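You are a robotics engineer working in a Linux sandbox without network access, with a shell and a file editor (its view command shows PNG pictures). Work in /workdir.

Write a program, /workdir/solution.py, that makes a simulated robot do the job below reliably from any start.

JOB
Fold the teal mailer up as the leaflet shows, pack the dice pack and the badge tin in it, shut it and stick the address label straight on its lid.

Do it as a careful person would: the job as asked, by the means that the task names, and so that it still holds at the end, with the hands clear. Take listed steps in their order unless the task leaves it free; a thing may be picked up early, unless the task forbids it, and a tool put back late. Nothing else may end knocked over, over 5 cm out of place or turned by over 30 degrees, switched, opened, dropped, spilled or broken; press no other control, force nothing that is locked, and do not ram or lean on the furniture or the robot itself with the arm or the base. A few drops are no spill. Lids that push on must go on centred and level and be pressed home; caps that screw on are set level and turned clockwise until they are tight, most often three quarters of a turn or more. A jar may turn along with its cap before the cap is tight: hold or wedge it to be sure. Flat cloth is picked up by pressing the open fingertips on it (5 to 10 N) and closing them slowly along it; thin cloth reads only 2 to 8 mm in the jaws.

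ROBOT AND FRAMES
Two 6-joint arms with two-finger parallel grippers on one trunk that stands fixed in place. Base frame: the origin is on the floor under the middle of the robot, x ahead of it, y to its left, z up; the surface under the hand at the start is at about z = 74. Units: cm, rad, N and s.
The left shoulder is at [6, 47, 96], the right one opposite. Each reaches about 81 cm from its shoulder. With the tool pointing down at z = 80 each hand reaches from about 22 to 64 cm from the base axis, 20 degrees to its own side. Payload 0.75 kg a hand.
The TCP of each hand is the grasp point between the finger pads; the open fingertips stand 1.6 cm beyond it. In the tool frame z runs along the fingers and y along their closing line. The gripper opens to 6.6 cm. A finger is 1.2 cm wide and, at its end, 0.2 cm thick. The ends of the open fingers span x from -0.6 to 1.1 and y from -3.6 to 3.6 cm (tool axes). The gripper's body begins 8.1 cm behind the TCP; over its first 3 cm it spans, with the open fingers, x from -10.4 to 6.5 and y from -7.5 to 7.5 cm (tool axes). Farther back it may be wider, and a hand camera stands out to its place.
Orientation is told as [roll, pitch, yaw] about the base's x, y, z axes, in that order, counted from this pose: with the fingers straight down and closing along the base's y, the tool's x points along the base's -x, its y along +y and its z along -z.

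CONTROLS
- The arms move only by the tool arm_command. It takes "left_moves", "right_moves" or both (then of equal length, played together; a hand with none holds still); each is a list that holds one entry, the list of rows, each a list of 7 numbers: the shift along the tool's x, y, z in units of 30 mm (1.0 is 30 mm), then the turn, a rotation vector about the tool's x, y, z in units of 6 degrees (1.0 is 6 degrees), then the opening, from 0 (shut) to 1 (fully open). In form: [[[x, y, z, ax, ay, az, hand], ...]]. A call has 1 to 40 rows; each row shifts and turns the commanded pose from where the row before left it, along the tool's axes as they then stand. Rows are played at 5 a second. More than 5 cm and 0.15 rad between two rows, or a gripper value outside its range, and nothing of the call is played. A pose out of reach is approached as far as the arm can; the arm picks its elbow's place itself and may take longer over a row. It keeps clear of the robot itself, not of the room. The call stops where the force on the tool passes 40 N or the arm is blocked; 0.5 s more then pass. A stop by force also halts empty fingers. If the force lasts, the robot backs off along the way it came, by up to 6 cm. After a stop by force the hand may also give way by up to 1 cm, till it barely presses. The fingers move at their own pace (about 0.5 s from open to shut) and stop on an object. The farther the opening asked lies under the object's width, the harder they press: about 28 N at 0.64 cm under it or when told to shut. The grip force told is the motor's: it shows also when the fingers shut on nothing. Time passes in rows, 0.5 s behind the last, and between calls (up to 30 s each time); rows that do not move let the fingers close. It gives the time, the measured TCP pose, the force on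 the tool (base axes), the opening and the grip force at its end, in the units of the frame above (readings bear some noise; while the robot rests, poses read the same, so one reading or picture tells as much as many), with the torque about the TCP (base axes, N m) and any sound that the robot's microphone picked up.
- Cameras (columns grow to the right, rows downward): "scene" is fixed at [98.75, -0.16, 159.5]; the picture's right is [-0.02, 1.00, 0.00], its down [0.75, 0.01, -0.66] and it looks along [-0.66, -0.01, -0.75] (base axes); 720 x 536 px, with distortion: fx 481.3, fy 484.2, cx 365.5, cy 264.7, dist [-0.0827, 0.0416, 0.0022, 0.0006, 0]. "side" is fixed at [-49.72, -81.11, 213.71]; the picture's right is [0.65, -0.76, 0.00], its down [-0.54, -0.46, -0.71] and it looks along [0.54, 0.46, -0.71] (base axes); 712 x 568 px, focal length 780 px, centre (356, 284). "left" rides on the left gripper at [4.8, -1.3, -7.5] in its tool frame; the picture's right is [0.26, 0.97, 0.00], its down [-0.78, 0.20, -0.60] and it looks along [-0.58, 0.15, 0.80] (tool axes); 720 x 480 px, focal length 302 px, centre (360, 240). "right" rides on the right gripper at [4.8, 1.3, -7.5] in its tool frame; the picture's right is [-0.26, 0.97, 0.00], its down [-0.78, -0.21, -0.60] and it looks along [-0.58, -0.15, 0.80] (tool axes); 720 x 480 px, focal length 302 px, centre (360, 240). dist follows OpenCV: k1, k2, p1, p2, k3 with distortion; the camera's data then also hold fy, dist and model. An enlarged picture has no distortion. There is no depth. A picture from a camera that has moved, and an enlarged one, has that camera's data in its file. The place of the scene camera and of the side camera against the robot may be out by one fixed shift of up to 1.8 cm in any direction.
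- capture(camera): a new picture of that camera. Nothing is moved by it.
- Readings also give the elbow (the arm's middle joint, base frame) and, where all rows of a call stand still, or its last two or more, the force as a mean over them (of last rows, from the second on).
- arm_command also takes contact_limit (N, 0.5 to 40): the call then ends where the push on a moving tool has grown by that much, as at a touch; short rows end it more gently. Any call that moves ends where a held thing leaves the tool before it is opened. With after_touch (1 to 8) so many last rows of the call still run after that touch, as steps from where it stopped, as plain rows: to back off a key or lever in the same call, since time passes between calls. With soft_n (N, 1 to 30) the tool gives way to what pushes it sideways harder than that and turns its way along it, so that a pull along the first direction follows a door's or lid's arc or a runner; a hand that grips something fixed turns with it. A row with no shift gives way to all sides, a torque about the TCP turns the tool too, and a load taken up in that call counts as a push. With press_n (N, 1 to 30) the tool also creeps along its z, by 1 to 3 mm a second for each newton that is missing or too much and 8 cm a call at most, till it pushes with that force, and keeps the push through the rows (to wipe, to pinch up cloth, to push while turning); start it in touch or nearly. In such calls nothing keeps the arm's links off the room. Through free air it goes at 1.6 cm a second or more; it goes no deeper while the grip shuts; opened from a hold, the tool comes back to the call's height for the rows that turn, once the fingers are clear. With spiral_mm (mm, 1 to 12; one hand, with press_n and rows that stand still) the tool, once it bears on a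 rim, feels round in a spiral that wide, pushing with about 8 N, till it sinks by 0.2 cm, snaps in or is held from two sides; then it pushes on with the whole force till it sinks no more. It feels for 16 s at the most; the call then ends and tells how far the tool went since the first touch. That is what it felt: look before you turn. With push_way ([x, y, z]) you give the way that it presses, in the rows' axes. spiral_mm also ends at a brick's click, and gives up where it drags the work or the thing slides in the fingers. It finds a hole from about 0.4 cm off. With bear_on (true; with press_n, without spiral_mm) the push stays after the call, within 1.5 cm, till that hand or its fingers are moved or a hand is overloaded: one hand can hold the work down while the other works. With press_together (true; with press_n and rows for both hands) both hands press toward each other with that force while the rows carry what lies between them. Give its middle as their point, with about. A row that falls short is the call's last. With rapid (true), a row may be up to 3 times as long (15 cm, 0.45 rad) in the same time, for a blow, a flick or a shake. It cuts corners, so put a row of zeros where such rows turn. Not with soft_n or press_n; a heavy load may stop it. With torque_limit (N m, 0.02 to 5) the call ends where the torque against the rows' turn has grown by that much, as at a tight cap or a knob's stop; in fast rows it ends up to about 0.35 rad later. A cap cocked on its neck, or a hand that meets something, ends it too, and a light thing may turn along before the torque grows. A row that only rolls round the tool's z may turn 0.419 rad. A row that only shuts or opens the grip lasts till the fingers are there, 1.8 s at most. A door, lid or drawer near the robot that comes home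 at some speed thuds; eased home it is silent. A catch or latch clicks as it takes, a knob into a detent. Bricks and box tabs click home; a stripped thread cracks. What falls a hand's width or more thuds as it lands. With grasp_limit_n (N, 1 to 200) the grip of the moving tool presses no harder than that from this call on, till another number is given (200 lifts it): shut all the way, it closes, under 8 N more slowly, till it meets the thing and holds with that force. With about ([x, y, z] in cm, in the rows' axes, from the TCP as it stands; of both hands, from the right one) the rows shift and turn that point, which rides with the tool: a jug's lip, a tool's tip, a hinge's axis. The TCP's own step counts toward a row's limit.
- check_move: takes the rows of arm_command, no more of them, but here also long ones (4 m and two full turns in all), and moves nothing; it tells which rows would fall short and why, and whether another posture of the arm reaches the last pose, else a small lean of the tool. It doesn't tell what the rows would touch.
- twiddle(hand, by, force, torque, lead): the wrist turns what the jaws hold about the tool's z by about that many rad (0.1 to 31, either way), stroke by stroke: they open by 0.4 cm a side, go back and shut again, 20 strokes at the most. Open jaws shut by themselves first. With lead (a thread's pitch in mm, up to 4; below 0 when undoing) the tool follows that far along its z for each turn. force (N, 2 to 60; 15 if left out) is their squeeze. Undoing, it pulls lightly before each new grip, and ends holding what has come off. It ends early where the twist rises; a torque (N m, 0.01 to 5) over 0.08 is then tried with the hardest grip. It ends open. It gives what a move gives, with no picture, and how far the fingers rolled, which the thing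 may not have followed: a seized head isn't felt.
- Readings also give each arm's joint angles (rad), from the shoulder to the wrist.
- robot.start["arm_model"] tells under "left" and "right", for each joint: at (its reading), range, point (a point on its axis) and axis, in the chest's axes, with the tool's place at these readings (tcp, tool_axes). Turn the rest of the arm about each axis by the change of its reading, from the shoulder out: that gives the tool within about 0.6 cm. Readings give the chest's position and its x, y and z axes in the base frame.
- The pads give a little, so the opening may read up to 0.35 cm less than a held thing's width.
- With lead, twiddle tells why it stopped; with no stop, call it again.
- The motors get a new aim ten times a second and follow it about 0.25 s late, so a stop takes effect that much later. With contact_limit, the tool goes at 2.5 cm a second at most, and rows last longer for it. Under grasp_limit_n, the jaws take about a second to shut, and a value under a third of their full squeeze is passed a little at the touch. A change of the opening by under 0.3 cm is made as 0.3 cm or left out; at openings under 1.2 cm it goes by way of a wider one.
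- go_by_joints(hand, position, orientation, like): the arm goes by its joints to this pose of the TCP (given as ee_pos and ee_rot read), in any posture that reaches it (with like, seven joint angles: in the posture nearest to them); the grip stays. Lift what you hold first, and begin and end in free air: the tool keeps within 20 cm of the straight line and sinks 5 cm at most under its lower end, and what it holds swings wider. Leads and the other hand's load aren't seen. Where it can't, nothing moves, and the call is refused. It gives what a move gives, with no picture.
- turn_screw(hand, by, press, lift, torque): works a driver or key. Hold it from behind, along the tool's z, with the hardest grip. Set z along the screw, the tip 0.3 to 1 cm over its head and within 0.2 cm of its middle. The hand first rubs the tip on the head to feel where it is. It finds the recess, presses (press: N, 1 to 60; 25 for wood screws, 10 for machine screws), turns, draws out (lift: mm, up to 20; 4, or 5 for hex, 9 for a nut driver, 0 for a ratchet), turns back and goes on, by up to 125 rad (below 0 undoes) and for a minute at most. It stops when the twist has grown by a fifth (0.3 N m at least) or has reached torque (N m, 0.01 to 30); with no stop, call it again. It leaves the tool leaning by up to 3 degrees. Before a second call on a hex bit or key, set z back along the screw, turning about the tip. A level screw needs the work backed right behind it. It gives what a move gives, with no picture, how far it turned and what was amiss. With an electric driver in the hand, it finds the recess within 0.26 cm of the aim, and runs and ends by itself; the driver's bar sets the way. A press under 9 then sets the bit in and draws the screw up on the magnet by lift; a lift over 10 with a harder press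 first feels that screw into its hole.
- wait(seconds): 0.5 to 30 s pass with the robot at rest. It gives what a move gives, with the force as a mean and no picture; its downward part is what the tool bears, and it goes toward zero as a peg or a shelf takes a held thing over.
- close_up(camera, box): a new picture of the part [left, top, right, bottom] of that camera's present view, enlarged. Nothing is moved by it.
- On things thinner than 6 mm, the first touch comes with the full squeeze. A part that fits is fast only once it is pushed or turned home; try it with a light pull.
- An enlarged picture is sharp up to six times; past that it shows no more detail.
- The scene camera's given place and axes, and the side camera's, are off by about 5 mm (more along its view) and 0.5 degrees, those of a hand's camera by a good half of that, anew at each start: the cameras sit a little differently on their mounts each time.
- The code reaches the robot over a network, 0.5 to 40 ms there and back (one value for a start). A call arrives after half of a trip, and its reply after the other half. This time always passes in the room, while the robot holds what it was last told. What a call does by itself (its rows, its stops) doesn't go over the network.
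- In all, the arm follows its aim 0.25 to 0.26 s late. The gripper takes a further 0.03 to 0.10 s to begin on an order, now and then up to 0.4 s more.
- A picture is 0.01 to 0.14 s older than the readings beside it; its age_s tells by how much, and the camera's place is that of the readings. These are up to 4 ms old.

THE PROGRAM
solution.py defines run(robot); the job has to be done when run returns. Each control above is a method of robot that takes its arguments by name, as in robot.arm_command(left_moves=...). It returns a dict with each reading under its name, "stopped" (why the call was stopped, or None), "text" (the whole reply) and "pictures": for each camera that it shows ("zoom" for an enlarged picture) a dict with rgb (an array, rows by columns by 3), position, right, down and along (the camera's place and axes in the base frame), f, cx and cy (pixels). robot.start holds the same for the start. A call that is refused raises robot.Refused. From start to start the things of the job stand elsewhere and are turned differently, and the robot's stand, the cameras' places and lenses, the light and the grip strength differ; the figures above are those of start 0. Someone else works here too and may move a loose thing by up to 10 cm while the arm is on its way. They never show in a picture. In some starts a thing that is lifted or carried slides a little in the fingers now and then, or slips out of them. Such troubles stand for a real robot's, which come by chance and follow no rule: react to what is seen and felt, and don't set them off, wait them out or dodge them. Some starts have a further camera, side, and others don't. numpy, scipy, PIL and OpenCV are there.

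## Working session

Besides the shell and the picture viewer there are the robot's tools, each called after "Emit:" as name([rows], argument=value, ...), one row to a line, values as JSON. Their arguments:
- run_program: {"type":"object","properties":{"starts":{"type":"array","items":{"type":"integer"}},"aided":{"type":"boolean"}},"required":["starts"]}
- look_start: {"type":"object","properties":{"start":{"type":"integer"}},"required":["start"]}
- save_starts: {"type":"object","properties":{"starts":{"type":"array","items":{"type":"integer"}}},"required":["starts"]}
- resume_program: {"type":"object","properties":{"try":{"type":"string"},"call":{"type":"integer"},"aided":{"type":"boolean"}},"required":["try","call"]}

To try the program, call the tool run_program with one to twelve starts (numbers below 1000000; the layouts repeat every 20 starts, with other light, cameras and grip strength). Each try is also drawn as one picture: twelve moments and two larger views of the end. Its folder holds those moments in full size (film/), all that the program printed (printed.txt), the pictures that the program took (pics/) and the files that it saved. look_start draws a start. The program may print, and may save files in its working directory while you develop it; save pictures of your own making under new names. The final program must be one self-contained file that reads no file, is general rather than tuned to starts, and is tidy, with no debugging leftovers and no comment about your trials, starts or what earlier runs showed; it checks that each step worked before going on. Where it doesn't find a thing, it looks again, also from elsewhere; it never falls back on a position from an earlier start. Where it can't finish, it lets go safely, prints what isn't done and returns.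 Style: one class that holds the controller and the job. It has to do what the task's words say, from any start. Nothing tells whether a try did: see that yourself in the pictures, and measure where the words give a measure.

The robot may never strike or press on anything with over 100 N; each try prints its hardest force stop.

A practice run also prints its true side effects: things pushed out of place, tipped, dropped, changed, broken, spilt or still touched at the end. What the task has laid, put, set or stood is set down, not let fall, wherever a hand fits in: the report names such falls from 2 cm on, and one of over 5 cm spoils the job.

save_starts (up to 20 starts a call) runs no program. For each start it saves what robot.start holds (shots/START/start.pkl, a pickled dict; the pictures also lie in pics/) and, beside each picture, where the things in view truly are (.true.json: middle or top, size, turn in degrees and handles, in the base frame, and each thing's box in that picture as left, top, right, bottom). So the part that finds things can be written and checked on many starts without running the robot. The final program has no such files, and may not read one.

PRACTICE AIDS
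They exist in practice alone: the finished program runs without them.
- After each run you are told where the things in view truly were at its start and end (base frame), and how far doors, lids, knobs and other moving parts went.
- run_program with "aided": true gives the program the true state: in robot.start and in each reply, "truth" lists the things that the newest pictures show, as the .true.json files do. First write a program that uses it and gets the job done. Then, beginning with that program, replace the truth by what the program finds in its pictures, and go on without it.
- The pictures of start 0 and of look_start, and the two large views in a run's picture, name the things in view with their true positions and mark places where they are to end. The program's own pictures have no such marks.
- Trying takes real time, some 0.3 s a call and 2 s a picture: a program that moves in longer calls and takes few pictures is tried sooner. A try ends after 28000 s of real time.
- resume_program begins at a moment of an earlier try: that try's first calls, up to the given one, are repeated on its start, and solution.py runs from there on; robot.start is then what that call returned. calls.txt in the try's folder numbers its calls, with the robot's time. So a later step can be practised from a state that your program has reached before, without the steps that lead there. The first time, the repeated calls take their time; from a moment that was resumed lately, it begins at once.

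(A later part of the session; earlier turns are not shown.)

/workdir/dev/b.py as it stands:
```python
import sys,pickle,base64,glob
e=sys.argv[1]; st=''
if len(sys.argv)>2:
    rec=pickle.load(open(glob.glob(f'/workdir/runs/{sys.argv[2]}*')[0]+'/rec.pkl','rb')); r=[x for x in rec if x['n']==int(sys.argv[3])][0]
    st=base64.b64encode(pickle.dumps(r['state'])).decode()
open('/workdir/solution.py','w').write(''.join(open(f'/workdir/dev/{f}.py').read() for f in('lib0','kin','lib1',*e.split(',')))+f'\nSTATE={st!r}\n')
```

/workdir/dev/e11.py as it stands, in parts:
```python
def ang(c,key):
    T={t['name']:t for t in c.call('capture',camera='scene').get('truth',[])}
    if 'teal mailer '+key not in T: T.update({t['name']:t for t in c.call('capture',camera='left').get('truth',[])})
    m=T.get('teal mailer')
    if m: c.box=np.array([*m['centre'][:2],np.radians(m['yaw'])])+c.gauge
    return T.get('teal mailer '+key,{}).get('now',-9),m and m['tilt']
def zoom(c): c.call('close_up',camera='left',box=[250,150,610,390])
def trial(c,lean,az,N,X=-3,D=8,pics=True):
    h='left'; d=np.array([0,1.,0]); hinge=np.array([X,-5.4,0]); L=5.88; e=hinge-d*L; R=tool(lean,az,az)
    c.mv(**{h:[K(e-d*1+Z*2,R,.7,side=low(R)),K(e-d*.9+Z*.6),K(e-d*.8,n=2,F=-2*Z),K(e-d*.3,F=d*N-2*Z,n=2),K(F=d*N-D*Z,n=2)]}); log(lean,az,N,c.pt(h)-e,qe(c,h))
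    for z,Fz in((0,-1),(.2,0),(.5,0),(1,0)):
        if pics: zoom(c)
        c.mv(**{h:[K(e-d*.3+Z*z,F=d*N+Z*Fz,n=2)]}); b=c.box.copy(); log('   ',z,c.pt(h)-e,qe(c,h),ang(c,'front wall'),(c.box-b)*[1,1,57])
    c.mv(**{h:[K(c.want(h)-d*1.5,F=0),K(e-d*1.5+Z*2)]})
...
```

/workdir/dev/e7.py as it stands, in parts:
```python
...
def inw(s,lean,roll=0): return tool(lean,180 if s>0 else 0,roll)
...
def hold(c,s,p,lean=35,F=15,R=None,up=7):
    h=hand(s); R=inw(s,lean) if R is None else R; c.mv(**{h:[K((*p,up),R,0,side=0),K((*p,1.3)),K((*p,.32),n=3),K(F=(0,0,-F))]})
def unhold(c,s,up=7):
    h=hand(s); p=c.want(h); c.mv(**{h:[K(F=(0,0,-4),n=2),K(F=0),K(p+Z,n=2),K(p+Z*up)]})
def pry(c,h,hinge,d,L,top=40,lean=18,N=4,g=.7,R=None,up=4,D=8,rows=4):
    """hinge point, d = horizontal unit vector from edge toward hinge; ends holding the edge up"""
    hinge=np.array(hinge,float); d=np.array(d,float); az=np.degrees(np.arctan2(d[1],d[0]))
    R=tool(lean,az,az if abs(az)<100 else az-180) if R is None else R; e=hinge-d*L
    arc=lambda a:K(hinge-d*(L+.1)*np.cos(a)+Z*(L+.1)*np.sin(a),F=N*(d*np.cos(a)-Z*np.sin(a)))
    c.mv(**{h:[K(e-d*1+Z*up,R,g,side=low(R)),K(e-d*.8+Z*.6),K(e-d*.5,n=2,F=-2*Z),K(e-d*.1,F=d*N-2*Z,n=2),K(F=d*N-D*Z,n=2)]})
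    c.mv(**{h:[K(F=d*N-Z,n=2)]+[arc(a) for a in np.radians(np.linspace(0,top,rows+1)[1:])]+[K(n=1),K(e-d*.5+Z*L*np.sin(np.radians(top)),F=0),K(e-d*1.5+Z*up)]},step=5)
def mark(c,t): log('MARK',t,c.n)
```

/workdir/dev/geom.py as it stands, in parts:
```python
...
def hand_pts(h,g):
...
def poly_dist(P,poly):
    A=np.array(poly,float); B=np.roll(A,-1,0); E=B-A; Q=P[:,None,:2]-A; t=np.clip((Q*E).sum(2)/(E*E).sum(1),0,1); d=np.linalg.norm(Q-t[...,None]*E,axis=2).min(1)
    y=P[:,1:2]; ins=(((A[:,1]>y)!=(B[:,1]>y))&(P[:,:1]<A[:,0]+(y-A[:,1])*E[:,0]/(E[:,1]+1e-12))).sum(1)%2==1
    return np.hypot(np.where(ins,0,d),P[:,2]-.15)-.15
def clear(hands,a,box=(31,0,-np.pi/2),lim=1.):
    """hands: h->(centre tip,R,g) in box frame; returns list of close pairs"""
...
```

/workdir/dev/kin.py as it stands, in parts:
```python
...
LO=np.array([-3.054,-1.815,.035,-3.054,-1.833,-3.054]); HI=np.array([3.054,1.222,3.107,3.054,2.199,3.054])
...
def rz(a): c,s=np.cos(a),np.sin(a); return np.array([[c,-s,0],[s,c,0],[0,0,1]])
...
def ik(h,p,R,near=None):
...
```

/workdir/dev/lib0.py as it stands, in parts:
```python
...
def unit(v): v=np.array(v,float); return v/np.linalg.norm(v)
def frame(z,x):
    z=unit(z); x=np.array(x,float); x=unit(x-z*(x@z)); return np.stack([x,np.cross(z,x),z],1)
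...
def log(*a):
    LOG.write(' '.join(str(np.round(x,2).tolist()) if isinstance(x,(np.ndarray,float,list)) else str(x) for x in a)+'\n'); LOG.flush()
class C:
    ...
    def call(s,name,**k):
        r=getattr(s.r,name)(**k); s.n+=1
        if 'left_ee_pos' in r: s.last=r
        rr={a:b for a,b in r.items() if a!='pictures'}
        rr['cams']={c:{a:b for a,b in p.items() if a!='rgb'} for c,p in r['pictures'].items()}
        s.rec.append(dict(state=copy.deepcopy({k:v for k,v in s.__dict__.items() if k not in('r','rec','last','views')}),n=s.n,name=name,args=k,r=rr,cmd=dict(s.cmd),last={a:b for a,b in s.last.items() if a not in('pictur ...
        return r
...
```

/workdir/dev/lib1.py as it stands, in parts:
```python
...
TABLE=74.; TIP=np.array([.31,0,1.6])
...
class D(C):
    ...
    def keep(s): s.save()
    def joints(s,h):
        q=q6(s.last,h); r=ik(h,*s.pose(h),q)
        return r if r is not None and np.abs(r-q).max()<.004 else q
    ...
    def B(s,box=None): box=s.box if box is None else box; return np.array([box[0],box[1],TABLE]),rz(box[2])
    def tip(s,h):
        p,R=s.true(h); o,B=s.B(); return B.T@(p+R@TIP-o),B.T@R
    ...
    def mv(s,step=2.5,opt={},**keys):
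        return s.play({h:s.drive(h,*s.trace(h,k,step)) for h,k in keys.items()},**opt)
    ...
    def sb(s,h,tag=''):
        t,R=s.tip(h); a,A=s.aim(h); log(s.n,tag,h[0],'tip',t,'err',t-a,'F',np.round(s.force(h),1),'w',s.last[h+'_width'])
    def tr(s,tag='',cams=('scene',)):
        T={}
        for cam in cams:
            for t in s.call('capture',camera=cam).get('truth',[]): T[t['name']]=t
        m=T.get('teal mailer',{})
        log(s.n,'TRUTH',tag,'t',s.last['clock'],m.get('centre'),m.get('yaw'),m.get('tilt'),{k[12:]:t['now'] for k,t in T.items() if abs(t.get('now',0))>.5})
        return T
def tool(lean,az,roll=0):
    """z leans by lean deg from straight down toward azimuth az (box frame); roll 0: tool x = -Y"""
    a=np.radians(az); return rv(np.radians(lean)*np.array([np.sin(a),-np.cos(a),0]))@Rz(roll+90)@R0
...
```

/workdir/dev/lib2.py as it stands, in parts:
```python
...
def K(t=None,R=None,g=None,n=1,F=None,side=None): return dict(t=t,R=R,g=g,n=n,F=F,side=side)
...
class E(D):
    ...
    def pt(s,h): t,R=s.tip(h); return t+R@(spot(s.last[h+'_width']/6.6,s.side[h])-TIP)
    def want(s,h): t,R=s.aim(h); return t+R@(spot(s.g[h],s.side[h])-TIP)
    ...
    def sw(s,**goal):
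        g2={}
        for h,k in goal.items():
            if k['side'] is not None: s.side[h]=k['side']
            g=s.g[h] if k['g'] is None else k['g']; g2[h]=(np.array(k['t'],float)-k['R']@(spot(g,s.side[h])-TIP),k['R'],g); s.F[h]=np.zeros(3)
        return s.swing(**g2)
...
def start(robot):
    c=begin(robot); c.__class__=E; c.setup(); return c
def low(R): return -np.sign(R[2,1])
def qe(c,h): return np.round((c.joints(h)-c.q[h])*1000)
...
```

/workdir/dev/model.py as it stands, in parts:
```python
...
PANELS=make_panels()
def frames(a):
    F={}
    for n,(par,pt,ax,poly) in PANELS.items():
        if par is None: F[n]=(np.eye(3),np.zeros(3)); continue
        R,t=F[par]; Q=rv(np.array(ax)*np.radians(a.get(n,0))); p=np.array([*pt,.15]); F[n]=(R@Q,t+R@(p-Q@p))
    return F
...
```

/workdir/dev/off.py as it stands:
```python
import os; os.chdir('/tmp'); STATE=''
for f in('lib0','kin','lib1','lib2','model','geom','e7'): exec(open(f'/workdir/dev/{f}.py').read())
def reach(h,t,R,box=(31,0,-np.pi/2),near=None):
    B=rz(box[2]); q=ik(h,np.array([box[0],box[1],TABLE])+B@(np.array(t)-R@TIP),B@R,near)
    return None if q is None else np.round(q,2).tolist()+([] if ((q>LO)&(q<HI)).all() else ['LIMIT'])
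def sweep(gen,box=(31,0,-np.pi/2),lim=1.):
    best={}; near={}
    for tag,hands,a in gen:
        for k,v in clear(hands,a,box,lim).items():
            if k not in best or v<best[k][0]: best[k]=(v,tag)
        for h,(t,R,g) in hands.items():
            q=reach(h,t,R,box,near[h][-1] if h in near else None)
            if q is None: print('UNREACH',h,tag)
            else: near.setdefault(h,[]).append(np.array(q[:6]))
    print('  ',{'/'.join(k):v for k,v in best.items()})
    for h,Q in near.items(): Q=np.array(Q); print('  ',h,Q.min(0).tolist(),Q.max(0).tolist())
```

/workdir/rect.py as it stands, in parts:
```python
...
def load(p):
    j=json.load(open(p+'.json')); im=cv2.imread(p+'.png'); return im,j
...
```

```bash
cd /workdir; python3 - <<'E'
s=open('dev/e11.py').read()
s=s[:s.index('def trial')]+'''def trial(c,lean,az,N,X=-2.5,tops=(7,14,20)):
    h='left'; d=np.array([0,1.,0]); hinge=np.array([X,-5.4,0]); L=5.88; e=hinge-d*L; R=tool(lean,az,az)
    arc=lambda a:K(hinge-d*(L+.1)*np.cos(a)+Z*(L+.1)*np.sin(a),F=N*(d*np.cos(a)-Z*np.sin(a)))
    c.mv(**{h:[K(e-d*1+Z*2,R,.45,side=low(R)),K(e-d*.9+Z*.6),K(e-d*.7,n=2,F=-2*Z)]})
    c.mv(left=[K(e-d*.1,F=d*N-3*Z,n=4),K(n=2)],right=[K(F=-18*Z-d*N*.6,n=4)]); out=[c.pt(h)-e]; a0=0; b=c.box.copy()
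    for top in tops:
        c.mv(**{h:[arc(np.radians(a)) for a in np.linspace(a0,top,3)[1:]]},step=5); a0=top; out+=['|',top,c.pt(h)-e,ang(c,'front wall')[0]]
    log(lean,az,N,*out,(c.box-b)*[1,1,57],c.last['right_ft_force'])
    c.mv(left=[K(F=0,n=3),K(e-d*1.5+Z*c.want(h)[2]),K(e-d*1.5+Z*2)],right=[K(F=-18*Z,n=3)]); log(ang(c,'front wall'))
def run(robot):
    c=start(robot)
    try:
        c.ang={'back':72,'wingL':18}; hold(c,1,(1.5,0),F=18,R=inw(1,45,120)); c.busy=['front','fearL','fearR']
        trial(c,18,80,4); trial(c,18,80,6); trial(c,10,80,6);  trial(c,18,80,8,tops=(10,20,30,40,50))
    finally: c.keep()
'''
open('dev/e11.py','w').write(s)
E
python3 dev/b.py lib2,model,e7,e11 025 68; python3 dev/dry.py 2>&1 | grep -v 'lq5=2.[89].$' | tail -5 | cut -c1-250
```

```text
    run(Fake())
    ~~~^^^^^^^^
  File "<string>", line 382, in run
  File "<string>", line 376, in trial
KeyError: 'right_ft_force'
```

Emit:
resume_program(try="runs/025_start14", call=68, aided=true)

```text
start 14: the program crashed; ended at 159 s after 23 calls; force stops 1, the hardest at 40 N; side effects: mailer is still touched; picture: runs/028_start14/film.png
truly, at the start (base frame, cm): teal mailer middle [32.6, 1.7, 74.1], turned -103.0 degrees; dice pack middle [39.8, 39.2, 74.9], turned -36.0 degrees; teal mailer inside top [33.0, 1.7, 74.3], turned -103.0 degrees; badge tin middle [49.3, 39.2, 74.8], turned -11.0 degrees; address label middle [34.6, -36.4, 81.5], turned -88.0 degrees; teal mailer right back ear middle [38.1, -11.1, 74.1], turned to 0.0 degrees (shut 90.0, open 0.0); teal mailer right outer wall middle [29.9, -10.3, 74.1], turned to -0.0 degrees (shut 90.0, open 0.0); teal mailer right wall top middle [29.2, -13.5, 74.1], turned to 0.0 degrees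 (shut 90.0, open 0.0); teal mailer right inner wall middle [28.5, -16.6, 74.1], turned to 0.0 degrees (shut 90.0, open 0.0); teal mailer back wall middle [40.7, -0.1, 74.1], turned to -0.0 degrees (shut 90.0, open 0.0); teal mailer right front ear middle [22.1, -7.6, 74.1], turned to -0.0 degrees (shut 90.0, open 0.0); teal mailer right lid wing middle [46.5, -12.0, 74.1], turned to 0.0 degrees (shut 90.0, open 0.0); teal mailer left inner wall middle [36.6, 20.1, 74.1], turned to 0.0 degrees (shut 90.0, open 0.0); teal mailer left wall top middle [35.9, 17.0, 74.1], turned to 0.0 degrees (shut 90.0, open 0.0); teal mailer lid middle [48.7, -1.8, 74.1], turned to -0.0 degrees (shut 90.0, open 0.0); teal mailer front wall middle [24.4, 3.5, 74.1], turned to 0.0 degrees (shut 90.0, open 0.0)
truly, at the end (base frame, cm): teal mailer middle [41.0, 0.2, 74.1], turned -92.0 degrees; dice pack middle [39.8, 39.2, 74.9], turned -36.0 degrees; teal mailer inside top [41.4, 0.1, 74.3], turned -92.0 degrees; badge tin middle [49.3, 39.2, 74.8], turned -11.0 degrees; address label middle [34.6, -36.4, 81.5], turned -88.0 degrees; teal mailer front wall middle [32.7, 0.4, 74.2], turned to 0.2 degrees (shut 90.0, open 0.0); teal mailer back wall middle [47.4, -0.1, 77.0], turned to 71.7 degrees (shut 90.0, open 0.0); teal mailer left front ear middle [33.2, 11.8, 74.2], turned to 0.2 degrees (shut 90.0, open 0.0); teal mailer right outer wall middle [40.6, -12.1, 74.2], turned to 0.5 degrees (shut 90.0, open 0.0); teal mailer right back ear middle [47.0, -11.4, 76.8], turned to -0.1 degrees (shut 90.0, open 0.0); teal mailer right front ear middle [32.5, -10.9, 74.2], turned to 1.3 degrees (shut 90.0, open 0.0); teal mailer lid middle [49.9, -0.1, 84.8], turned to 0.7 degrees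 (shut 90.0, open 0.0); teal mailer right wall top middle [40.5, -15.4, 74.2], turned to -0.2 degrees (shut 90.0, open 0.0); teal mailer left outer wall middle [41.4, 12.4, 74.2], turned to 0.3 degrees (shut 90.0, open 0.0); teal mailer right lid wing middle [49.5, -10.5, 84.8], turned to 0.3 degrees (shut 90.0, open 0.0); teal mailer left back ear middle [47.7, 11.3, 76.8], turned to -0.2 degrees (shut 90.0, open 0.0)
truly, parts that move: teal mailer right back ear turns from 90 (shut) to 0 (open) degrees: 0 at the start, -0.1 to 0 on the way, -0.1 at the end; teal mailer right outer wall turns from 90 (shut) to 0 (open) degrees: -0 at the start, -0 to 0.5 on the way, 0.5 at the end; teal mailer right wall top turns from 90 (shut) to 0 (open) degrees: 0 at the start, -0.2 to 0 on the way, -0.2 at the end; teal mailer right inner wall turns from 90 (shut) to 0 (open) degrees: 0 at the start, 0 to 0.1 on the way, 0.1 at the end; teal mailer back wall turns from 90 (shut) to 0 (open) degrees: -0 at the start, -0 to 72 on the way, 71.7 at the end; teal mailer right front ear turns from 90 (shut) to 0 (open) degrees: -0 at the start, -0 to 1.3 on the way, 1.3 at the end; teal mailer right lid wing turns from 90 (shut) to 0 (open) degrees: 0 at the start, 0 to 0.3 on the way, 0.3 at the end; teal mailer left inner wall turns from 90 (shut) to 0 (open) degrees: 0 at the start, 0 to 0.2 on the way, 0.2 at the end
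Traceback (most recent call last):
  File "solution.py", line 382, in run
    trial(c,18,80,4); trial(c,18,80,6); trial(c,10,80,6);  trial(c,18,80,8,tops=(10,20,30,40,50))
                                        ~~~~~^^^^^^^^^^^
  File "solution.py", line 373, in trial
    c.mv(left=[K(e-d*.1,F=d*N-3*Z,n=4),K(n=2)],right=[K(F=-18*Z-d*N*.6,n=4)]); out=[c.pt(h)-e]; a0=0; b=c.box.copy()
    ~~~~^^^^^^^^^^^^^^^^^^^^^^^^^^^^^^^^^^^^^^^^^^^^^^^^^^^^^^^^^^^^^^^^^^^^^
  File "solution.py", line 196, in mv
    return s.play({h:s.drive(h,*s.trace(h,k,step)) for h,k in keys.items()},**opt)
           ~~~~~~^^^^^^^^^^^^^^^^^^^^^^^^^^^^^^^^^^^^^^^^^^^^^^^^^^^^^^^^^^^^^^^^^
  File "solution.py", line 299, in _play
    raise Stop(r['stopped'])
<run_path>.Stop: stopped in row 6 (right hand): the force on the tool passed its limit at 40 N (the readings are from after the stop); the commanded pose is now the measured one
```

```bash
cd /workdir; dev/l
```

```text
/workdir/runs/028_start14
18 80 4 [-0.14 -0.13 0.03] | 7 [-0.14 -0.1 0.54] 4.9 | 14 [-1.27 2.85 1.67] 0.0 | 20 [-1.12 2.74 2.34] 0.0 [-0.12 0.27 -0.52] [3.7 4.4 23.9]
(0.0 0)
18 80 6 [-0.19 -0.02 0.02] | 7 [-0.26 0.14 0.45] 3.9 | 14 [-0.4 0.2 1.0] 9.2 | 20 [-1.98 3.89 2.23] 0.0 [0.1 -0.1 -0.99] [6.1 3.8 23.6]
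(0.0 0)
STOP stopped in row 6 (right hand): the force on the tool passed its limit at 40 N (the readings are from after the stop); the commanded pose is now the measured one
    c.mv(left=[K(e-d*.1,F=d*N-3*Z,n=4),K(n=2)],right=[K(F=-18*Z-d*N*.6,n=4)]); out=[c.pt(h)-e]; a0=0; b=c.box.copy()
    ~~~~^^^^^^^^^^^^^^^^^^^^^^^^^^^^^^^^^^^^^^^^^^^^^^^^^^^^^^^^^^^^^^^^^^^^^
  File "solution.py", line 196, in mv
    return s.play({h:s.drive(h,*s.trace(h,k,step)) for h,k in keys.items()},**opt)
           ~~~~~~^^^^^^^^^^^^^^^^^^^^^^^^^^^^^^^^^^^^^^^^^^^^^^^^^^^^^^^^^^^^^^^^^
  File "solution.py", line 299, in _play
    raise Stop(r['stopped'])
<run_path>.Stop: stopped in row 6 (right hand): the force on the tool passed its limit at 40 N (the readings are from after the stop); the commanded pose is now the measured one
```

```bash
cd /workdir
cat > dev/e10.py <<'E'
def flap(name,a,p,yaw,up):
    Q,o=frames(a)[name]; z=np.array([np.cos(np.radians(yaw)),np.sin(np.radians(yaw)),0])
    return o+Q@[*p,.15],Q@frame(z,[0,up,0])
def scoop(c,t,R,deep=1.5):
    """slide lower finger under a raised flap and pinch at t"""
    h='left'; d=unit(R[:,2]*[1,1,0]); p=c.edge+d*deep
    c.sw(left=K(p-d*3.5+Z*6,R,.4,side=low(R)))
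    c.mv(left=[K(p-d*3.3+Z*1),K(p-d*3+Z*.1,n=2,F=-Z),K(p+Z*.15,F=d*1.5,n=6),K(n=1)]); c.sb(h,'under')
    c.mv(left=[K(p+Z*1,F=0),K(t+[0,0,-.2],n=3)]); c.mv(left=[K(t,g=0,n=5),K(n=3)]); c.side[h]=0; c.sb(h,'pinch'); c.tr('pinch')
def front_wall(c):
    h='left'; X=-3
    hold(c,1,(3,-3),F=16,R=inw(1,40,110)); c.busy=['front','fearL','fearR']
    pry(c,h,(-9,-8,0),(1,0,0),4.9,top=45,N=3,R=tool(18,0,0),rows=5); c.tr('pried',('scene','left'),sync=True)
    ear=lambda th:flap('fearL',{'front':th,'fearL':np.interp(th,[0,50],[40,25])},(-12.3,-8.6),15,1)
    c.edge=np.array([-13.9,-9,0]); scoop(c,*ear(0))
    for a,b in((0,25),(25,50)): c.mv(left=[K(*ear(th)) for th in np.linspace(a,b,6)[1:]]); c.sb(h,b); c.tr(b,('scene','left'))
    c.mv(left=[K(*ear(th)) for th in(40,30)]); t,R=ear(30); c.mv(left=[K(g=.4,n=4),K(t-R[:,2]*5)]); c.tr('released',('scene','left'),sync=True); mark(c,'front set')
    R=tool(25,65,65); P=lambda a,r=5:np.array([X,-5.4-r*np.cos(np.radians(a)),r*np.sin(np.radians(a))])
    unhold(c,1,3); hold(c,1,(1.5,2.5),F=16,up=3,R=inw(1,40,110))
    c.sw(left=K((-12,-15,8),R,0,side=0))
    c.mv(left=[K(P(0,8)+Z*4),K(P(0,7.5)+Z*.5),K(P(8,5.3))]+[K(P(a)) for a in range(15,71,8)]); c.sb(h); c.tr('ploughed',('scene','left'))
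    for a in(90,110,130,150):
        c.mv(left=[K(P(a-10)),K(P(a))]); c.sb(h,a); log(qe(c,h)); c.tr(a)
    c.call('wait',seconds=5); c.tr('over')
    c.mv(left=[K(P(a)) for a in range(143,70,-12)]+[K(P(60,7))]); unhold(c,1); c.call('wait',seconds=8); c.tr('front',('scene','side'),sync=True); mark(c,'front done')
def run(robot):
    c=start(robot)
    try:
        c.ang={'back':72,'wingL':18}; front_wall(c)
    finally: c.keep()
E
python3 dev/b.py lib2,model,e7,e10 025 68; python3 dev/dry.py 2>&1 | tail -12 | cut -c1-250
```

```text
74 c.mv(left=[K(p+Z*1,F=0),K(t+[0,0,-.2],n=3)]); c.mv | 4 l.big/platform=0.0@0
75 c.mv(left=[K(p+Z*1,F=0),K(t+[0,0,-.2],n=3)]); c.mv | 8 l.big/platform=0.0@0
76 for a,b in((0,25),(25,50)): c.mv(left=[K(*ear(th)) | 5 l.big/platform=0.5@0
81 unhold(c,1,3); hold(c,1,(1.5,2.5),F=16,up=3,R=inw( | 10 r.rail/lid=-0.1@2 r.rail/wingR=-0.1@2
83 c.sw(left=K((-12,-15,8),R,0,side=0)) | 47 r.rail/lid=-0.1@0 r.rail/wingR=-0.1@0 lq5=2.88
84 c.mv(left=[K(P(0,8)+Z*4),K(P(0,7.5)+Z*.5),K(P(8,5. | 14 r.rail/lid=-0.1@0 r.rail/wingR=-0.1@0 l.rail/platform=0.0@4 lq5=2.95
85 c.mv(left=[K(P(a-10)),K(P(a))]); c.sb(h,a); log(qe | 2 r.rail/lid=-0.1@0 r.rail/wingR=-0.1@0
86 c.mv(left=[K(P(a-10)),K(P(a))]); c.sb(h,a); log(qe | 2 r.rail/lid=-0.1@0 r.rail/wingR=-0.1@0
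87 c.mv(left=[K(P(a-10)),K(P(a))]); c.sb(h,a); log(qe | 2 r.rail/lid=-0.1@0 r.rail/wingR=-0.1@0
88 c.mv(left=[K(P(a-10)),K(P(a))]); c.sb(h,a); log(qe | 2 r.rail/lid=-0.1@0 r.rail/wingR=-0.1@0 l.rail/rbig=0.1@1
90 c.mv(left=[K(P(a)) for a in range(143,70,-12)]+[K( | 8 r.rail/lid=-0.1@0 r.rail/wingR=-0.1@0 l.rail/rbig=0.1@0
91 c.mv(left=[K(P(a)) for a in range(143,70,-12)]+[K( | 8 r.rail/lid=-0.1@0 r.rail/wingR=-0.1@0 r.rail/tuck=0.3@7
```

```bash
cd /workdir; cat >> dev/off.py <<'E'
def cloud(a,skip=()):
    out=[]
    for n,(Q,o) in frames(a).items():
        if n in skip: continue
        A=np.array(PANELS[n][3]); G=np.stack(np.meshgrid(np.arange(A[:,0].min(),A[:,0].max()+.3,.5),np.arange(A[:,1].min(),A[:,1].max()+.3,.5),[.15]),-1).reshape(-1,3)
        out.append(G[poly_dist(G,PANELS[n][3])<.1]@Q.T+o)
    return np.vstack(out)
_HP={}
def hpts(h,t,R,g,far=2.5,sub=3):
    k=(h,round(g,2),far,sub)
    if k not in _HP: P=np.vstack(list(hand_pts(h,g).values())); P=P[P[:,2]<1.6-far][::sub]; _HP[k]=P-TIP
    return _HP[k]@R.T+t
def score(h,poses,trees,box,cap=2.):
    """poses: list of (t,R,g); trees: matching list of KD trees"""
    m=9; jm=9; q5=9; B=rz(box[2])
    for (t,R,g) in poses:
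        q=ik(h,np.array([box[0],box[1],TABLE])+B@(np.array(t)-R@TIP),B@R)
        if q is None: return -9,-9,-9,-9
        jm=min(jm,(q-LO).min(),(HI-q).min(),q[2]-.5); q5=min(q5,q[4])
    if jm<.12 or q5<.3: return -5,0,jm,q5
    for (t,R,g),T in zip(poses,trees):
        P=hpts(h,t,R,g); X=P@B.T+[box[0],box[1],TABLE]; w=np.clip((np.linalg.norm(P-t,axis=1)-g*3.3)/7,.3,1)
        d=np.minimum.reduce([T.query(P,distance_upper_bound=4)[0]-.2,P[:,2],np.hypot(np.maximum(X[:,0]-18,0),np.maximum(X[:,2]-83.3,0)),62+.25*(X[:,2]-74)-X[:,0]])
        m=min(m,(d/w).min())
        if m<0: break
    return min(m,cap)+min(q5,.9)+min(jm,.3),m,jm,q5
def best(h,tips,obst,box=(40.5,0,-np.pi/2),g=0,leans=(15,25,35,45,55),azs=range(-180,180,15),rolls=range(-180,180,15),top=6,cap=2.):
    trees=[cKDTree(o) for o in obst]; trees=trees*len(tips) if len(trees)==1 else trees; out=[]
    for l in leans:
        for az in azs:
            for r in rolls:
                R=tool(l,az,r); out.append((*score(h,[(np.array(t,float),R,g) for t in tips],trees,box,cap),l,az,r))
    out.sort(reverse=True); print(h,[f'({l},{az},{r}) clr{m:.1f} jm{jm:.2f} q5={q5:.2f}' for s,m,jm,q5,l,az,r in out[:top]]); return out[0][4:]
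E
cat > /tmp/o3.py <<'E'
exec(open('/workdir/dev/off.py').read())
a={'back':72,'wingL':18}
for X in(-3,-5):
  P=lambda a,r=5:np.array([X,-5.4-r*np.cos(np.radians(a)),r*np.sin(np.radians(a))])
  ths=(20,60,100,150)
  Rl=tool(*best('left',[P(t) for t in ths],[cloud(a,('front','fearL','fearR'))],leans=(25,35,45),azs=(30,45,60,75),cap=3))
  for hp in((1.5,2.5),(3,1.5),(6,2)):
    ob=np.vstack([cloud({**a,'front':t}) for t in(90,120,150)]+[hpts('left',P(t),Rl,0) for t in ths]); ob=ob[ob[:,2]>.4]
    print(hp,end=' '); best('right',[(*hp,.3)],[ob],azs=range(90,271,15),top=3)
E
time python3 /tmp/o3.py
```

```text
left ['(25,60,30) clr3.4 jm0.53 q5=0.47', '(25,75,30) clr2.8 jm0.49 q5=0.63', '(25,45,0) clr3.2 jm0.54 q5=0.35', '(25,45,15) clr3.0 jm0.54 q5=0.34', '(25,45,30) clr3.2 jm0.55 q5=0.34', '(25,45,45) clr3.0 jm0.55 q5=0.34']
(1.5, 2.5) right ['(25,165,165) clr0.6 jm0.39 q5=0.57', '(15,165,-180) clr0.3 jm0.32 q5=0.83', '(15,135,-75) clr0.3 jm0.34 q5=0.78']
(3, 1.5) right ['(15,120,-90) clr0.4 jm0.38 q5=0.75', '(15,150,-90) clr0.4 jm0.39 q5=0.72', '(15,150,-75) clr0.3 jm0.39 q5=0.73']
(6, 2) right ['(15,90,-90) clr0.8 jm0.39 q5=0.84', '(15,135,-90) clr1.0 jm0.45 q5=0.66', '(15,120,-90) clr0.9 jm0.44 q5=0.69']
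left ['(25,60,30) clr3.4 jm0.57 q5=0.43', '(25,75,30) clr2.8 jm0.54 q5=0.58', '(25,45,-45) clr3.0 jm0.58 q5=0.31', '(25,45,-15) clr2.9 jm0.58 q5=0.31', '(25,60,15) clr2.7 jm0.57 q5=0.43', '(25,45,0) clr2.8 jm0.58 q5=0.30']
(1.5, 2.5) right ['(15,120,-90) clr1.0 jm0.33 q5=0.81', '(15,135,60) clr0.7 jm0.32 q5=0.80', '(15,120,-75) clr0.7 jm0.32 q5=0.82']
(3, 1.5) right ['(15,90,-90) clr0.2 jm0.33 q5=0.92', '(15,120,-90) clr0.4 jm0.38 q5=0.75', '(15,105,-90) clr0.3 jm0.36 q5=0.82']
(6, 2) right ['(15,90,-90) clr0.8 jm0.39 q5=0.84', '(15,135,-90) clr1.0 jm0.45 q5=0.66', '(15,120,-90) clr0.9 jm0.44 q5=0.69']
real	0m40.221s
user	0m39.784s
sys	0m0.095s
```

```bash
cd /workdir; cat > /tmp/o3.py <<'E'
exec(open('/workdir/dev/off.py').read())
a={'back':72,'wingL':18}
for X in(6,):
  P=lambda a,r=5:np.array([X,-5.4-r*np.cos(np.radians(a)),r*np.sin(np.radians(a))])
  ths=(20,60,100,150)
  best('left',[P(t) for t in ths],[cloud(a,('front','fearL','fearR'))],leans=(30,40),azs=(15,30,45,60),cap=3,top=8)
  for Rl in (tool(35,45,30),tool(35,45,-45)):
   for hp in((11,1.5),(14,1)):
    ob=np.vstack([cloud({**a,'front':t}) for t in(90,120,150)]+[hpts('left',P(t),Rl,0) for t in ths]); ob=ob[ob[:,2]>.4]
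    print(hp,end=' '); best('right',[(*hp,.3)],[ob],azs=range(135,226,15),top=4)
E
time python3 /tmp/o3.py
```

```text
left ['(30,45,30) clr3.5 jm0.36 q5=0.45', '(30,15,-60) clr3.3 jm0.35 q5=0.38', '(30,15,-45) clr3.6 jm0.35 q5=0.38', '(30,15,-75) clr3.5 jm0.35 q5=0.38', '(30,15,-90) clr3.4 jm0.35 q5=0.38', '(30,15,-105) clr3.4 jm0.35 q5=0.37', '(30,15,-120) clr3.6 jm0.35 q5=0.37', '(30,15,-135) clr3.9 jm0.35 q5=0.37']
(11, 1.5) right ['(45,195,90) clr2.0 jm0.42 q5=0.87', '(35,195,-90) clr2.3 jm0.46 q5=0.79', '(45,195,105) clr1.9 jm0.42 q5=0.87', '(45,195,-165) clr1.9 jm0.42 q5=0.87']
(14, 1) right ['(45,210,105) clr2.8 jm0.37 q5=1.09', '(35,210,-150) clr2.8 jm0.44 q5=0.98', '(35,210,105) clr2.5 jm0.43 q5=0.99', '(35,210,-75) clr2.5 jm0.43 q5=0.98']
(11, 1.5) right ['(45,195,90) clr2.0 jm0.42 q5=0.87', '(35,195,-90) clr2.3 jm0.46 q5=0.79', '(45,195,105) clr1.9 jm0.42 q5=0.87', '(45,195,-165) clr1.9 jm0.42 q5=0.87']
(14, 1) right ['(45,210,105) clr2.8 jm0.37 q5=1.09', '(35,210,-150) clr2.8 jm0.44 q5=0.98', '(35,210,105) clr2.5 jm0.43 q5=0.99', '(35,210,-75) clr2.5 jm0.43 q5=0.98']
real	0m7.450s
user	0m7.334s
sys	0m0.132s
```

```bash
cd /workdir; python3 - <<'E'
s=open('dev/e10.py').read()
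s=s.replace("h='left'; X=-3","h='left'; X=6").replace("(-12.3,-8.6),15,1)","(-12.3,-8.6),3,1)").replace("[-13.9,-9,0]","[-13.9,-8.7,0]").replace("(25,50))","(25,48))").replace("R=tool(25,65,65)","R=tool(30,45,30)")
s=s.replace("unhold(c,1,3); hold(c,1,(1.5,2.5),F=16,up=3,R=inw(1,40,110))","unhold(c,1,4); hold(c,1,(12,1),F=16,up=4,R=tool(40,200,100))")
s=s.replace("K(P(0,8)+Z*4),K(P(0,7.5)+Z*.5),K(P(8,5.3))","K(P(0,7.5)+Z*6),K(P(0,7.2)+Z*.7),K(P(8,5.3))")
open('dev/e10.py','w').write(s)
E
python3 dev/b.py lib2,model,e7,e10 025 68; python3 dev/dry.py 2>&1 | tail -12 | cut -c1-250
```

```text
77 for a,b in((0,25),(25,48)): c.mv(left=[K(*ear(th)) | 5 l.cam/table=0.3@4 l.cam/innerL=-0.0@4 lq5=2.85
78 c.mv(left=[K(*ear(th)) for th in(40,30)]); t,R=ear | 4 l.cam/innerL=0.4@0
81 unhold(c,1,4); hold(c,1,(12,1),F=16,up=4,R=tool(40 | 12 r.rail/wingR=0.3@2
83 c.sw(left=K((-12,-15,8),R,0,side=0)) | 46  lsing=0.22
84 c.mv(left=[K(P(0,7.5)+Z*6),K(P(0,7.2)+Z*.7),K(P(8, | 19  lsing=0.25
```

```bash
cd /workdir; sed -i 's/\[40,25\]/[40,40]/; s/(25,48))/(25,46))/; s/K((-12,-15,8),R,0,side=0)/K((-8,-13,9),tool(15,60,30),0,side=0)/; s/K(P(0,7.5)+Z\*6),/K(P(0,7.5)+Z*6,R),/; s/unhold(c,1,4); hold(c,1,(12,1)/unhold(c,1,3); c.mv(right=[K((8,-3,3))]); hold(c,1,(12,1)/' dev/e10.py; python3 dev/b.py lib2,model,e7,e10 025 68; python3 dev/dry.py 2>&1 | tail -12 | cut -c1-250
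```

```text
Traceback (most recent call last):
  File "/workdir/dev/dry.py", line 30, in <module>
    run(Fake())
    ~~~^^^^^^^^
  File "<string>", line 390, in run
  File "<string>", line 377, in front_wall
  File "<string>", line 196, in mv
  File "<string>", line 267, in trace
  File "<string>", line 178, in solve
ValueError: joint limit left [-11.52794666  -6.37167511   3.86420693] [0.45 0.73 1.84 1.33 1.1  3.05]
```

Emit:
resume_program(try="runs/025_start14", call=68, aided=true)

```text
start 14: the program crashed; ended at 153 s after 7 calls; force stops 1, the hardest at 40 N; side effects: mailer is still touched; picture: runs/029_start14/film.png
truly, at the start (base frame, cm): teal mailer middle [32.6, 1.7, 74.1], turned -103.0 degrees; dice pack middle [39.8, 39.2, 74.9], turned -36.0 degrees; teal mailer inside top [33.0, 1.7, 74.3], turned -103.0 degrees; badge tin middle [49.3, 39.2, 74.8], turned -11.0 degrees; address label middle [34.6, -36.4, 81.5], turned -88.0 degrees; teal mailer right back ear middle [38.1, -11.1, 74.1], turned to 0.0 degrees (shut 90.0, open 0.0); teal mailer right outer wall middle [29.9, -10.3, 74.1], turned to -0.0 degrees (shut 90.0, open 0.0); teal mailer right wall top middle [29.2, -13.5, 74.1], turned to 0.0 degrees (shut 90.0, open 0.0); teal mailer right inner wall middle [28.5, -16.6, 74.1], turned to 0.0 degrees (shut 90.0, open 0.0); teal mailer back wall middle [40.7, -0.1, 74.1], turned to -0.0 degrees (shut 90.0, open 0.0); teal mailer right front ear middle [22.1, -7.6, 74.1], turned to -0.0 degrees (shut 90.0, open 0.0); teal mailer right lid wing middle [46.5, -12.0, 74.1], turned to 0.0 degrees (shut 90.0, open 0.0); teal mailer left inner wall middle [36.6, 20.1, 74.1], turned to 0.0 degrees (shut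 90.0, open 0.0); teal mailer left wall top middle [35.9, 17.0, 74.1], turned to 0.0 degrees (shut 90.0, open 0.0); teal mailer lid middle [48.7, -1.8, 74.1], turned to -0.0 degrees (shut 90.0, open 0.0); teal mailer front wall middle [24.4, 3.5, 74.1], turned to 0.0 degrees (shut 90.0, open 0.0)
truly, at the end (base frame, cm): teal mailer middle [40.9, 0.3, 74.1], turned -91.0 degrees; dice pack middle [39.8, 39.2, 74.9], turned -36.0 degrees; teal mailer inside top [41.3, 0.3, 74.3], turned -91.0 degrees; badge tin middle [49.3, 39.2, 74.8], turned -11.0 degrees; address label middle [34.6, -36.4, 81.5], turned -88.0 degrees; teal mailer left front ear middle [32.8, 11.6, 74.9], turned to 17.9 degrees (shut 90.0, open 0.0); teal mailer front wall middle [32.5, 0.4, 74.2], turned to 0.0 degrees (shut 90.0, open 0.0); teal mailer left wall top middle [41.1, 15.9, 74.2], turned to -0.2 degrees (shut 90.0, open 0.0); teal mailer right outer wall middle [40.7, -12.0, 74.2], turned to 0.0 degrees (shut 90.0, open 0.0); teal mailer right front ear middle [32.5, -11.0, 74.2], turned to 1.2 degrees (shut 90.0, open 0.0); teal mailer left outer wall middle [41.0, 12.6, 74.2], turned to 0.1 degrees (shut 90.0, open 0.0); teal mailer left inner wall middle [41.1, 19.1, 74.2], turned to 0.2 degrees (shut 90.0, open 0.0); teal mailer back wall middle [47.2, 0.2, 77.0], turned to 71.9 degrees (shut 90.0, open 0.0); teal mailer right back ear middle [47.0, -11.2, 76.8], turned to -0.1 degrees (shut 90.0, open 0.0); teal mailer right wall top middle [40.7, -15.3, 74.2], turned to -0.2 degrees (shut 90.0, open 0.0); teal mailer lid middle [49.7, 0.2, 84.8], turned to 0.7 degrees (shut 90.0, open 0.0)
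truly, parts that move: teal mailer right back ear turns from 90 (shut) to 0 (open) degrees: 0 at the start, -0.1 to 0 on the way, -0.1 at the end; teal mailer right outer wall turns from 90 (shut) to 0 (open) degrees: -0 at the start, -0 to -0 on the way, 0 at the end; teal mailer right wall top turns from 90 (shut) to 0 (open) degrees: 0 at the start, -0.2 to 0 on the way, -0.2 at the end; teal mailer right inner wall turns from 90 (shut) to 0 (open) degrees: 0 at the start, 0 to 0.1 on the way, 0.1 at the end; teal mailer back wall turns from 90 (shut) to 0 (open) degrees: -0 at the start, -0 to 72 on the way, 71.9 at the end; teal mailer right front ear turns from 90 (shut) to 0 (open) degrees: -0 at the start, -0 to 1.2 on the way, 1.2 at the end; teal mailer right lid wing turns from 90 (shut) to 0 (open) degrees: 0 at the start, 0 to 0.3 on the way, 0.3 at the end; teal mailer left inner wall turns from 90 (shut) to 0 (open) degrees: 0 at the start, 0 to 0.2 on the way, 0.2 at the end
Traceback (most recent call last):
  File "solution.py", line 390, in run
    c.ang={'back':72,'wingL':18}; front_wall(c)
                                  ~~~~~~~~~~^^^
  File "solution.py", line 376, in front_wall
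    c.edge=np.array([-13.9,-8.7,0]); scoop(c,*ear(0))
                                     ~~~~~^^^^^^^^^^^
  File "solution.py", line 369, in scoop
    c.mv(left=[K(p-d*3.3+Z*1),K(p-d*3+Z*.1,n=2,F=-Z),K(p+Z*.15,F=d*1.5,n=6),K(n=1)]); c.sb(h,'under')
    ~~~~^^^^^^^^^^^^^^^^^^^^^^^^^^^^^^^^^^^^^^^^^^^^^^^^^^^^^^^^^^^^^^^^^^^^^^^^^^^^
  File "solution.py", line 196, in mv
    return s.play({h:s.drive(h,*s.trace(h,k,step)) for h,k in keys.items()},**opt)
           ~~~~~~^^^^^^^^^^^^^^^^^^^^^^^^^^^^^^^^^^^^^^^^^^^^^^^^^^^^^^^^^^^^^^^^^
  File "solution.py", line 299, in _play
    raise Stop(r['stopped'])
<run_path>.Stop: stopped in row 10 (left hand): the force on the tool passed its limit at 40 N (the readings are from after the stop); the commanded pose is now the measured one
```

```bash
cd /workdir; dev/l
```

```text
/workdir/runs/029_start14
73 TRUTH pried t 142.6 [40.9 0.3 74.1] -91.0 0 lfe=18.0 rfe=1.2 bw=72.0
STOP stopped in row 10 (left hand): the force on the tool passed its limit at 40 N (the readings are from after the stop); the commanded pose is now the measured one
    c.mv(left=[K(p-d*3.3+Z*1),K(p-d*3+Z*.1,n=2,F=-Z),K(p+Z*.15,F=d*1.5,n=6),K(n=1)]); c.sb(h,'under')
    ~~~~^^^^^^^^^^^^^^^^^^^^^^^^^^^^^^^^^^^^^^^^^^^^^^^^^^^^^^^^^^^^^^^^^^^^^^^^^^^^
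  File "solution.py", line 196, in mv
    return s.play({h:s.drive(h,*s.trace(h,k,step)) for h,k in keys.items()},**opt)
           ~~~~~~^^^^^^^^^^^^^^^^^^^^^^^^^^^^^^^^^^^^^^^^^^^^^^^^^^^^^^^^^^^^^^^^^
  File "solution.py", line 299, in _play
    raise Stop(r['stopped'])
<run_path>.Stop: stopped in row 10 (left hand): the force on the tool passed its limit at 40 N (the readings are from after the stop); the commanded pose is now the measured one
```

```bash
cd /workdir; cat > /tmp/o2.py <<'E'
exec(open('/workdir/dev/off.py').read())
import glob
rec=pickle.load(open(glob.glob('/workdir/runs/029*')[0]+'/rec.pkl','rb'))
r=rec[-1]; print(r['r']['text'][:900])
c=E.__new__(E); c.__dict__.update(r['state']); c.last=r['last']
t,R=c.tip('left'); print(t,np.round(R,2),c.pt('left'),c.joints('left'))
print(clear({'left':(t,R,.4)},{'back':72,'fearL':18},c.box,1.5))
E
python3 /tmp/o2.py; ls runs/029*/film; dev/m 029 1 900 film/end_1 film/12 2>/dev/null
```

```text
clock: 152.7
left_ee_pos: [33.87, 16.59, 76.31]
left_ee_rot: [0.866, 0.025, -2.99]
left_ft_force: [2.6, -2.7, -0.4]
left_torque: [0.25, -0.02, -0.04]
left_width: 2.62
left_finger_force: 0.0
left_joint angles: [0.548, 0.569, 0.0, 2.29, 2.056, 0.703, 1.868]
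left_elbow: [24.11, 36.0, 118.1]
right_ee_pos: [38.88, -4.01, 76.79]
right_ee_rot: [-0.29, -0.656, 1.963]
right_ft_force: [-3.0, -2.4, 1.9]
right_torque: [-0.01, -0.16, -0.21]
right_width: 0.0
right_finger_force: 23.7
right_joint angles: [0.752, 0.721, 0.0, 1.705, 1.262, 0.487, -2.203]
right_elbow: [23.71, -30.4, 114.62]
left joints allow a turn about the tool's z of: [4.887, -1.047]
chest position: [0.0, 0.01, 96.01]
chest axes: [[1.0, -0.0001, 0.0001], [0.0001, 1.0, 0.0001], [-0.0001, -0.0001, 1.0]]
stops so far: 1, the hardest at 40 N
stopped in row 10 (left hand): the force on the tool passed its limit at 40 N (the readings are from
[-13.75849659  -8.16763782   1.1860672 ] [[-0.06  0.65  0.76]
 [ 1.    0.02  0.06]
 [ 0.02  0.76 -0.65]] [-14.66884439  -8.20123984   0.10985264] [0.54764701 0.56770144 2.29063048 2.05565934 0.70384596 1.86850955]
{('l', 'fing+1', 'fearL'): 1.2, ('l', 'fing-1', 'table'): 0.5}
00_130s.png
01_130s.png
02_131s.png
03_131s.png
04_140s.png
05_140s.png
06_143s.png
07_143s.png
08_150s.png
09_150s.png
10_153s.png
11_153s.png
```

```bash
cd /workdir
python3 - <<'E'
s=open('dev/e10.py').read()
s=s.replace("K(p-d*3+Z*.1,n=2,F=-Z),K(p+Z*.15,F=d*1.5,n=6),K(n=1)]","K(p-d*3+Z*.45,n=2),K(p+Z*.45,n=5)]").replace("[40,40]","[40,30]").replace("(-12.3,-8.6),3,1)","(-12.3,-8.6),6,1)").replace("(25,46))","(25,45))")
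open('dev/e10.py','w').write(s)
E
python3 dev/b.py lib2,model,e7,e10 025 68; python3 dev/dry.py 2>&1 | tail -12 | cut -c1-250
```

```text
77 for a,b in((0,25),(25,45)): c.mv(left=[K(*ear(th)) | 5  lq5=2.90
```

Emit:
resume_program(try="runs/025_start14", call=68, aided=true)

```text
start 14: the program ran to its end; ended at 203 s after 42 calls; force stops 0; side effects: none; picture: runs/030_start14/film.png
truly, at the start (base frame, cm): teal mailer middle [32.6, 1.7, 74.1], turned -103.0 degrees; dice pack middle [39.8, 39.2, 74.9], turned -36.0 degrees; teal mailer inside top [33.0, 1.7, 74.3], turned -103.0 degrees; badge tin middle [49.3, 39.2, 74.8], turned -11.0 degrees; address label middle [34.6, -36.4, 81.5], turned -88.0 degrees; teal mailer right back ear middle [38.1, -11.1, 74.1], turned to 0.0 degrees (shut 90.0, open 0.0); teal mailer right outer wall middle [29.9, -10.3, 74.1], turned to -0.0 degrees (shut 90.0, open 0.0); teal mailer right wall top middle [29.2, -13.5, 74.1], turned to 0.0 degrees (shut 90.0, open 0.0); teal mailer right inner wall middle [28.5, -16.6, 74.1], turned to 0.0 degrees (shut 90.0, open 0.0); teal mailer back wall middle [40.7, -0.1, 74.1], turned to -0.0 degrees (shut 90.0, open 0.0); teal mailer right front ear middle [22.1, -7.6, 74.1], turned to -0.0 degrees (shut 90.0, open 0.0); teal mailer right lid wing middle [46.5, -12.0, 74.1], turned to 0.0 degrees (shut 90.0, open 0.0); teal mailer left inner wall middle [36.6, 20.1, 74.1], turned to 0.0 degrees (shut 90.0, open 0.0); teal mailer left wall top middle [35.9, 17.0, 74.1], turned to 0.0 degrees (shut 90.0, open 0.0); teal mailer lid middle [48.7, -1.8, 74.1], turned to -0.0 degrees (shut 90.0, open 0.0); teal mailer front wall middle [24.4, 3.5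, 74.1], turned to 0.0 degrees (shut 90.0, open 0.0)
truly, at the end (base frame, cm): teal mailer middle [41.3, 0.5, 74.2], turned -91.0 degrees; dice pack middle [39.8, 39.2, 74.9], turned -36.0 degrees; teal mailer inside top [41.7, 0.5, 74.3], turned -91.0 degrees; badge tin middle [49.3, 39.2, 74.8], turned -11.0 degrees; address label middle [34.6, -36.4, 81.5], turned -88.0 degrees; teal mailer front wall middle [35.2, 0.6, 77.0], turned to 74.6 degrees (shut 90.0, open 0.0); teal mailer right back ear middle [47.4, -10.9, 76.8], turned to -0.1 degrees (shut 90.0, open 0.0); teal mailer right lid wing middle [50.0, -10.0, 84.8], turned to 0.3 degrees (shut 90.0, open 0.0); teal mailer right front ear middle [35.0, -10.7, 76.9], turned to -0.9 degrees (shut 90.0, open 0.0); teal mailer right outer wall middle [41.1, -11.8, 74.1], turned to -0.0 degrees (shut 90.0, open 0.0); teal mailer right wall top middle [41.1, -15.0, 74.2], turned to 1.2 degrees (shut 90.0, open 0.0); teal mailer right inner wall middle [41.0, -18.3, 74.2], turned to 0.1 degrees (shut 90.0, open 0.0); teal mailer lid middle [50.2, 0.4, 84.8], turned to 0.7 degrees (shut 90.0, open 0.0); teal mailer back wall middle [47.7, 0.4, 77.0], turned to 71.8 degrees (shut 90.0, open 0.0); teal mailer left front ear middle [36.0, 11.9, 77.0], turned to 14.2 degrees (shut 90.0, open 0.0); teal mailer tuck flap middle [52.5, 0.3, 92.2], turned to 0.1 degrees (shut 90.0, open 0.0)
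truly, parts that move: teal mailer right back ear turns from 90 (shut) to 0 (open) degrees: 0 at the start, -0.1 to 0 on the way, -0.1 at the end; teal mailer right outer wall turns from 90 (shut) to 0 (open) degrees: -0 at the start, -0.1 to 2.4 on the way, -0 at the end; teal mailer right wall top turns from 90 (shut) to 0 (open) degrees: 0 at the start, -0.2 to 1.8 on the way, 1.2 at the end; teal mailer right inner wall turns from 90 (shut) to 0 (open) degrees: 0 at the start, 0 to 0.1 on the way, 0.1 at the end; teal mailer back wall turns from 90 (shut) to 0 (open) degrees: -0 at the start, -0 to 72 on the way, 71.8 at the end; teal mailer right front ear turns from 90 (shut) to 0 (open) degrees: -0 at the start, -0.9 to 1.2 on the way, -0.9 at the end; teal mailer right lid wing turns from 90 (shut) to 0 (open) degrees: 0 at the start, 0 to 0.3 on the way, 0.3 at the end; teal mailer left inner wall turns from 90 (shut) to 0 (open) degrees: 0 at the start, 0 to 0.2 on the way, 0.2 at the end
```

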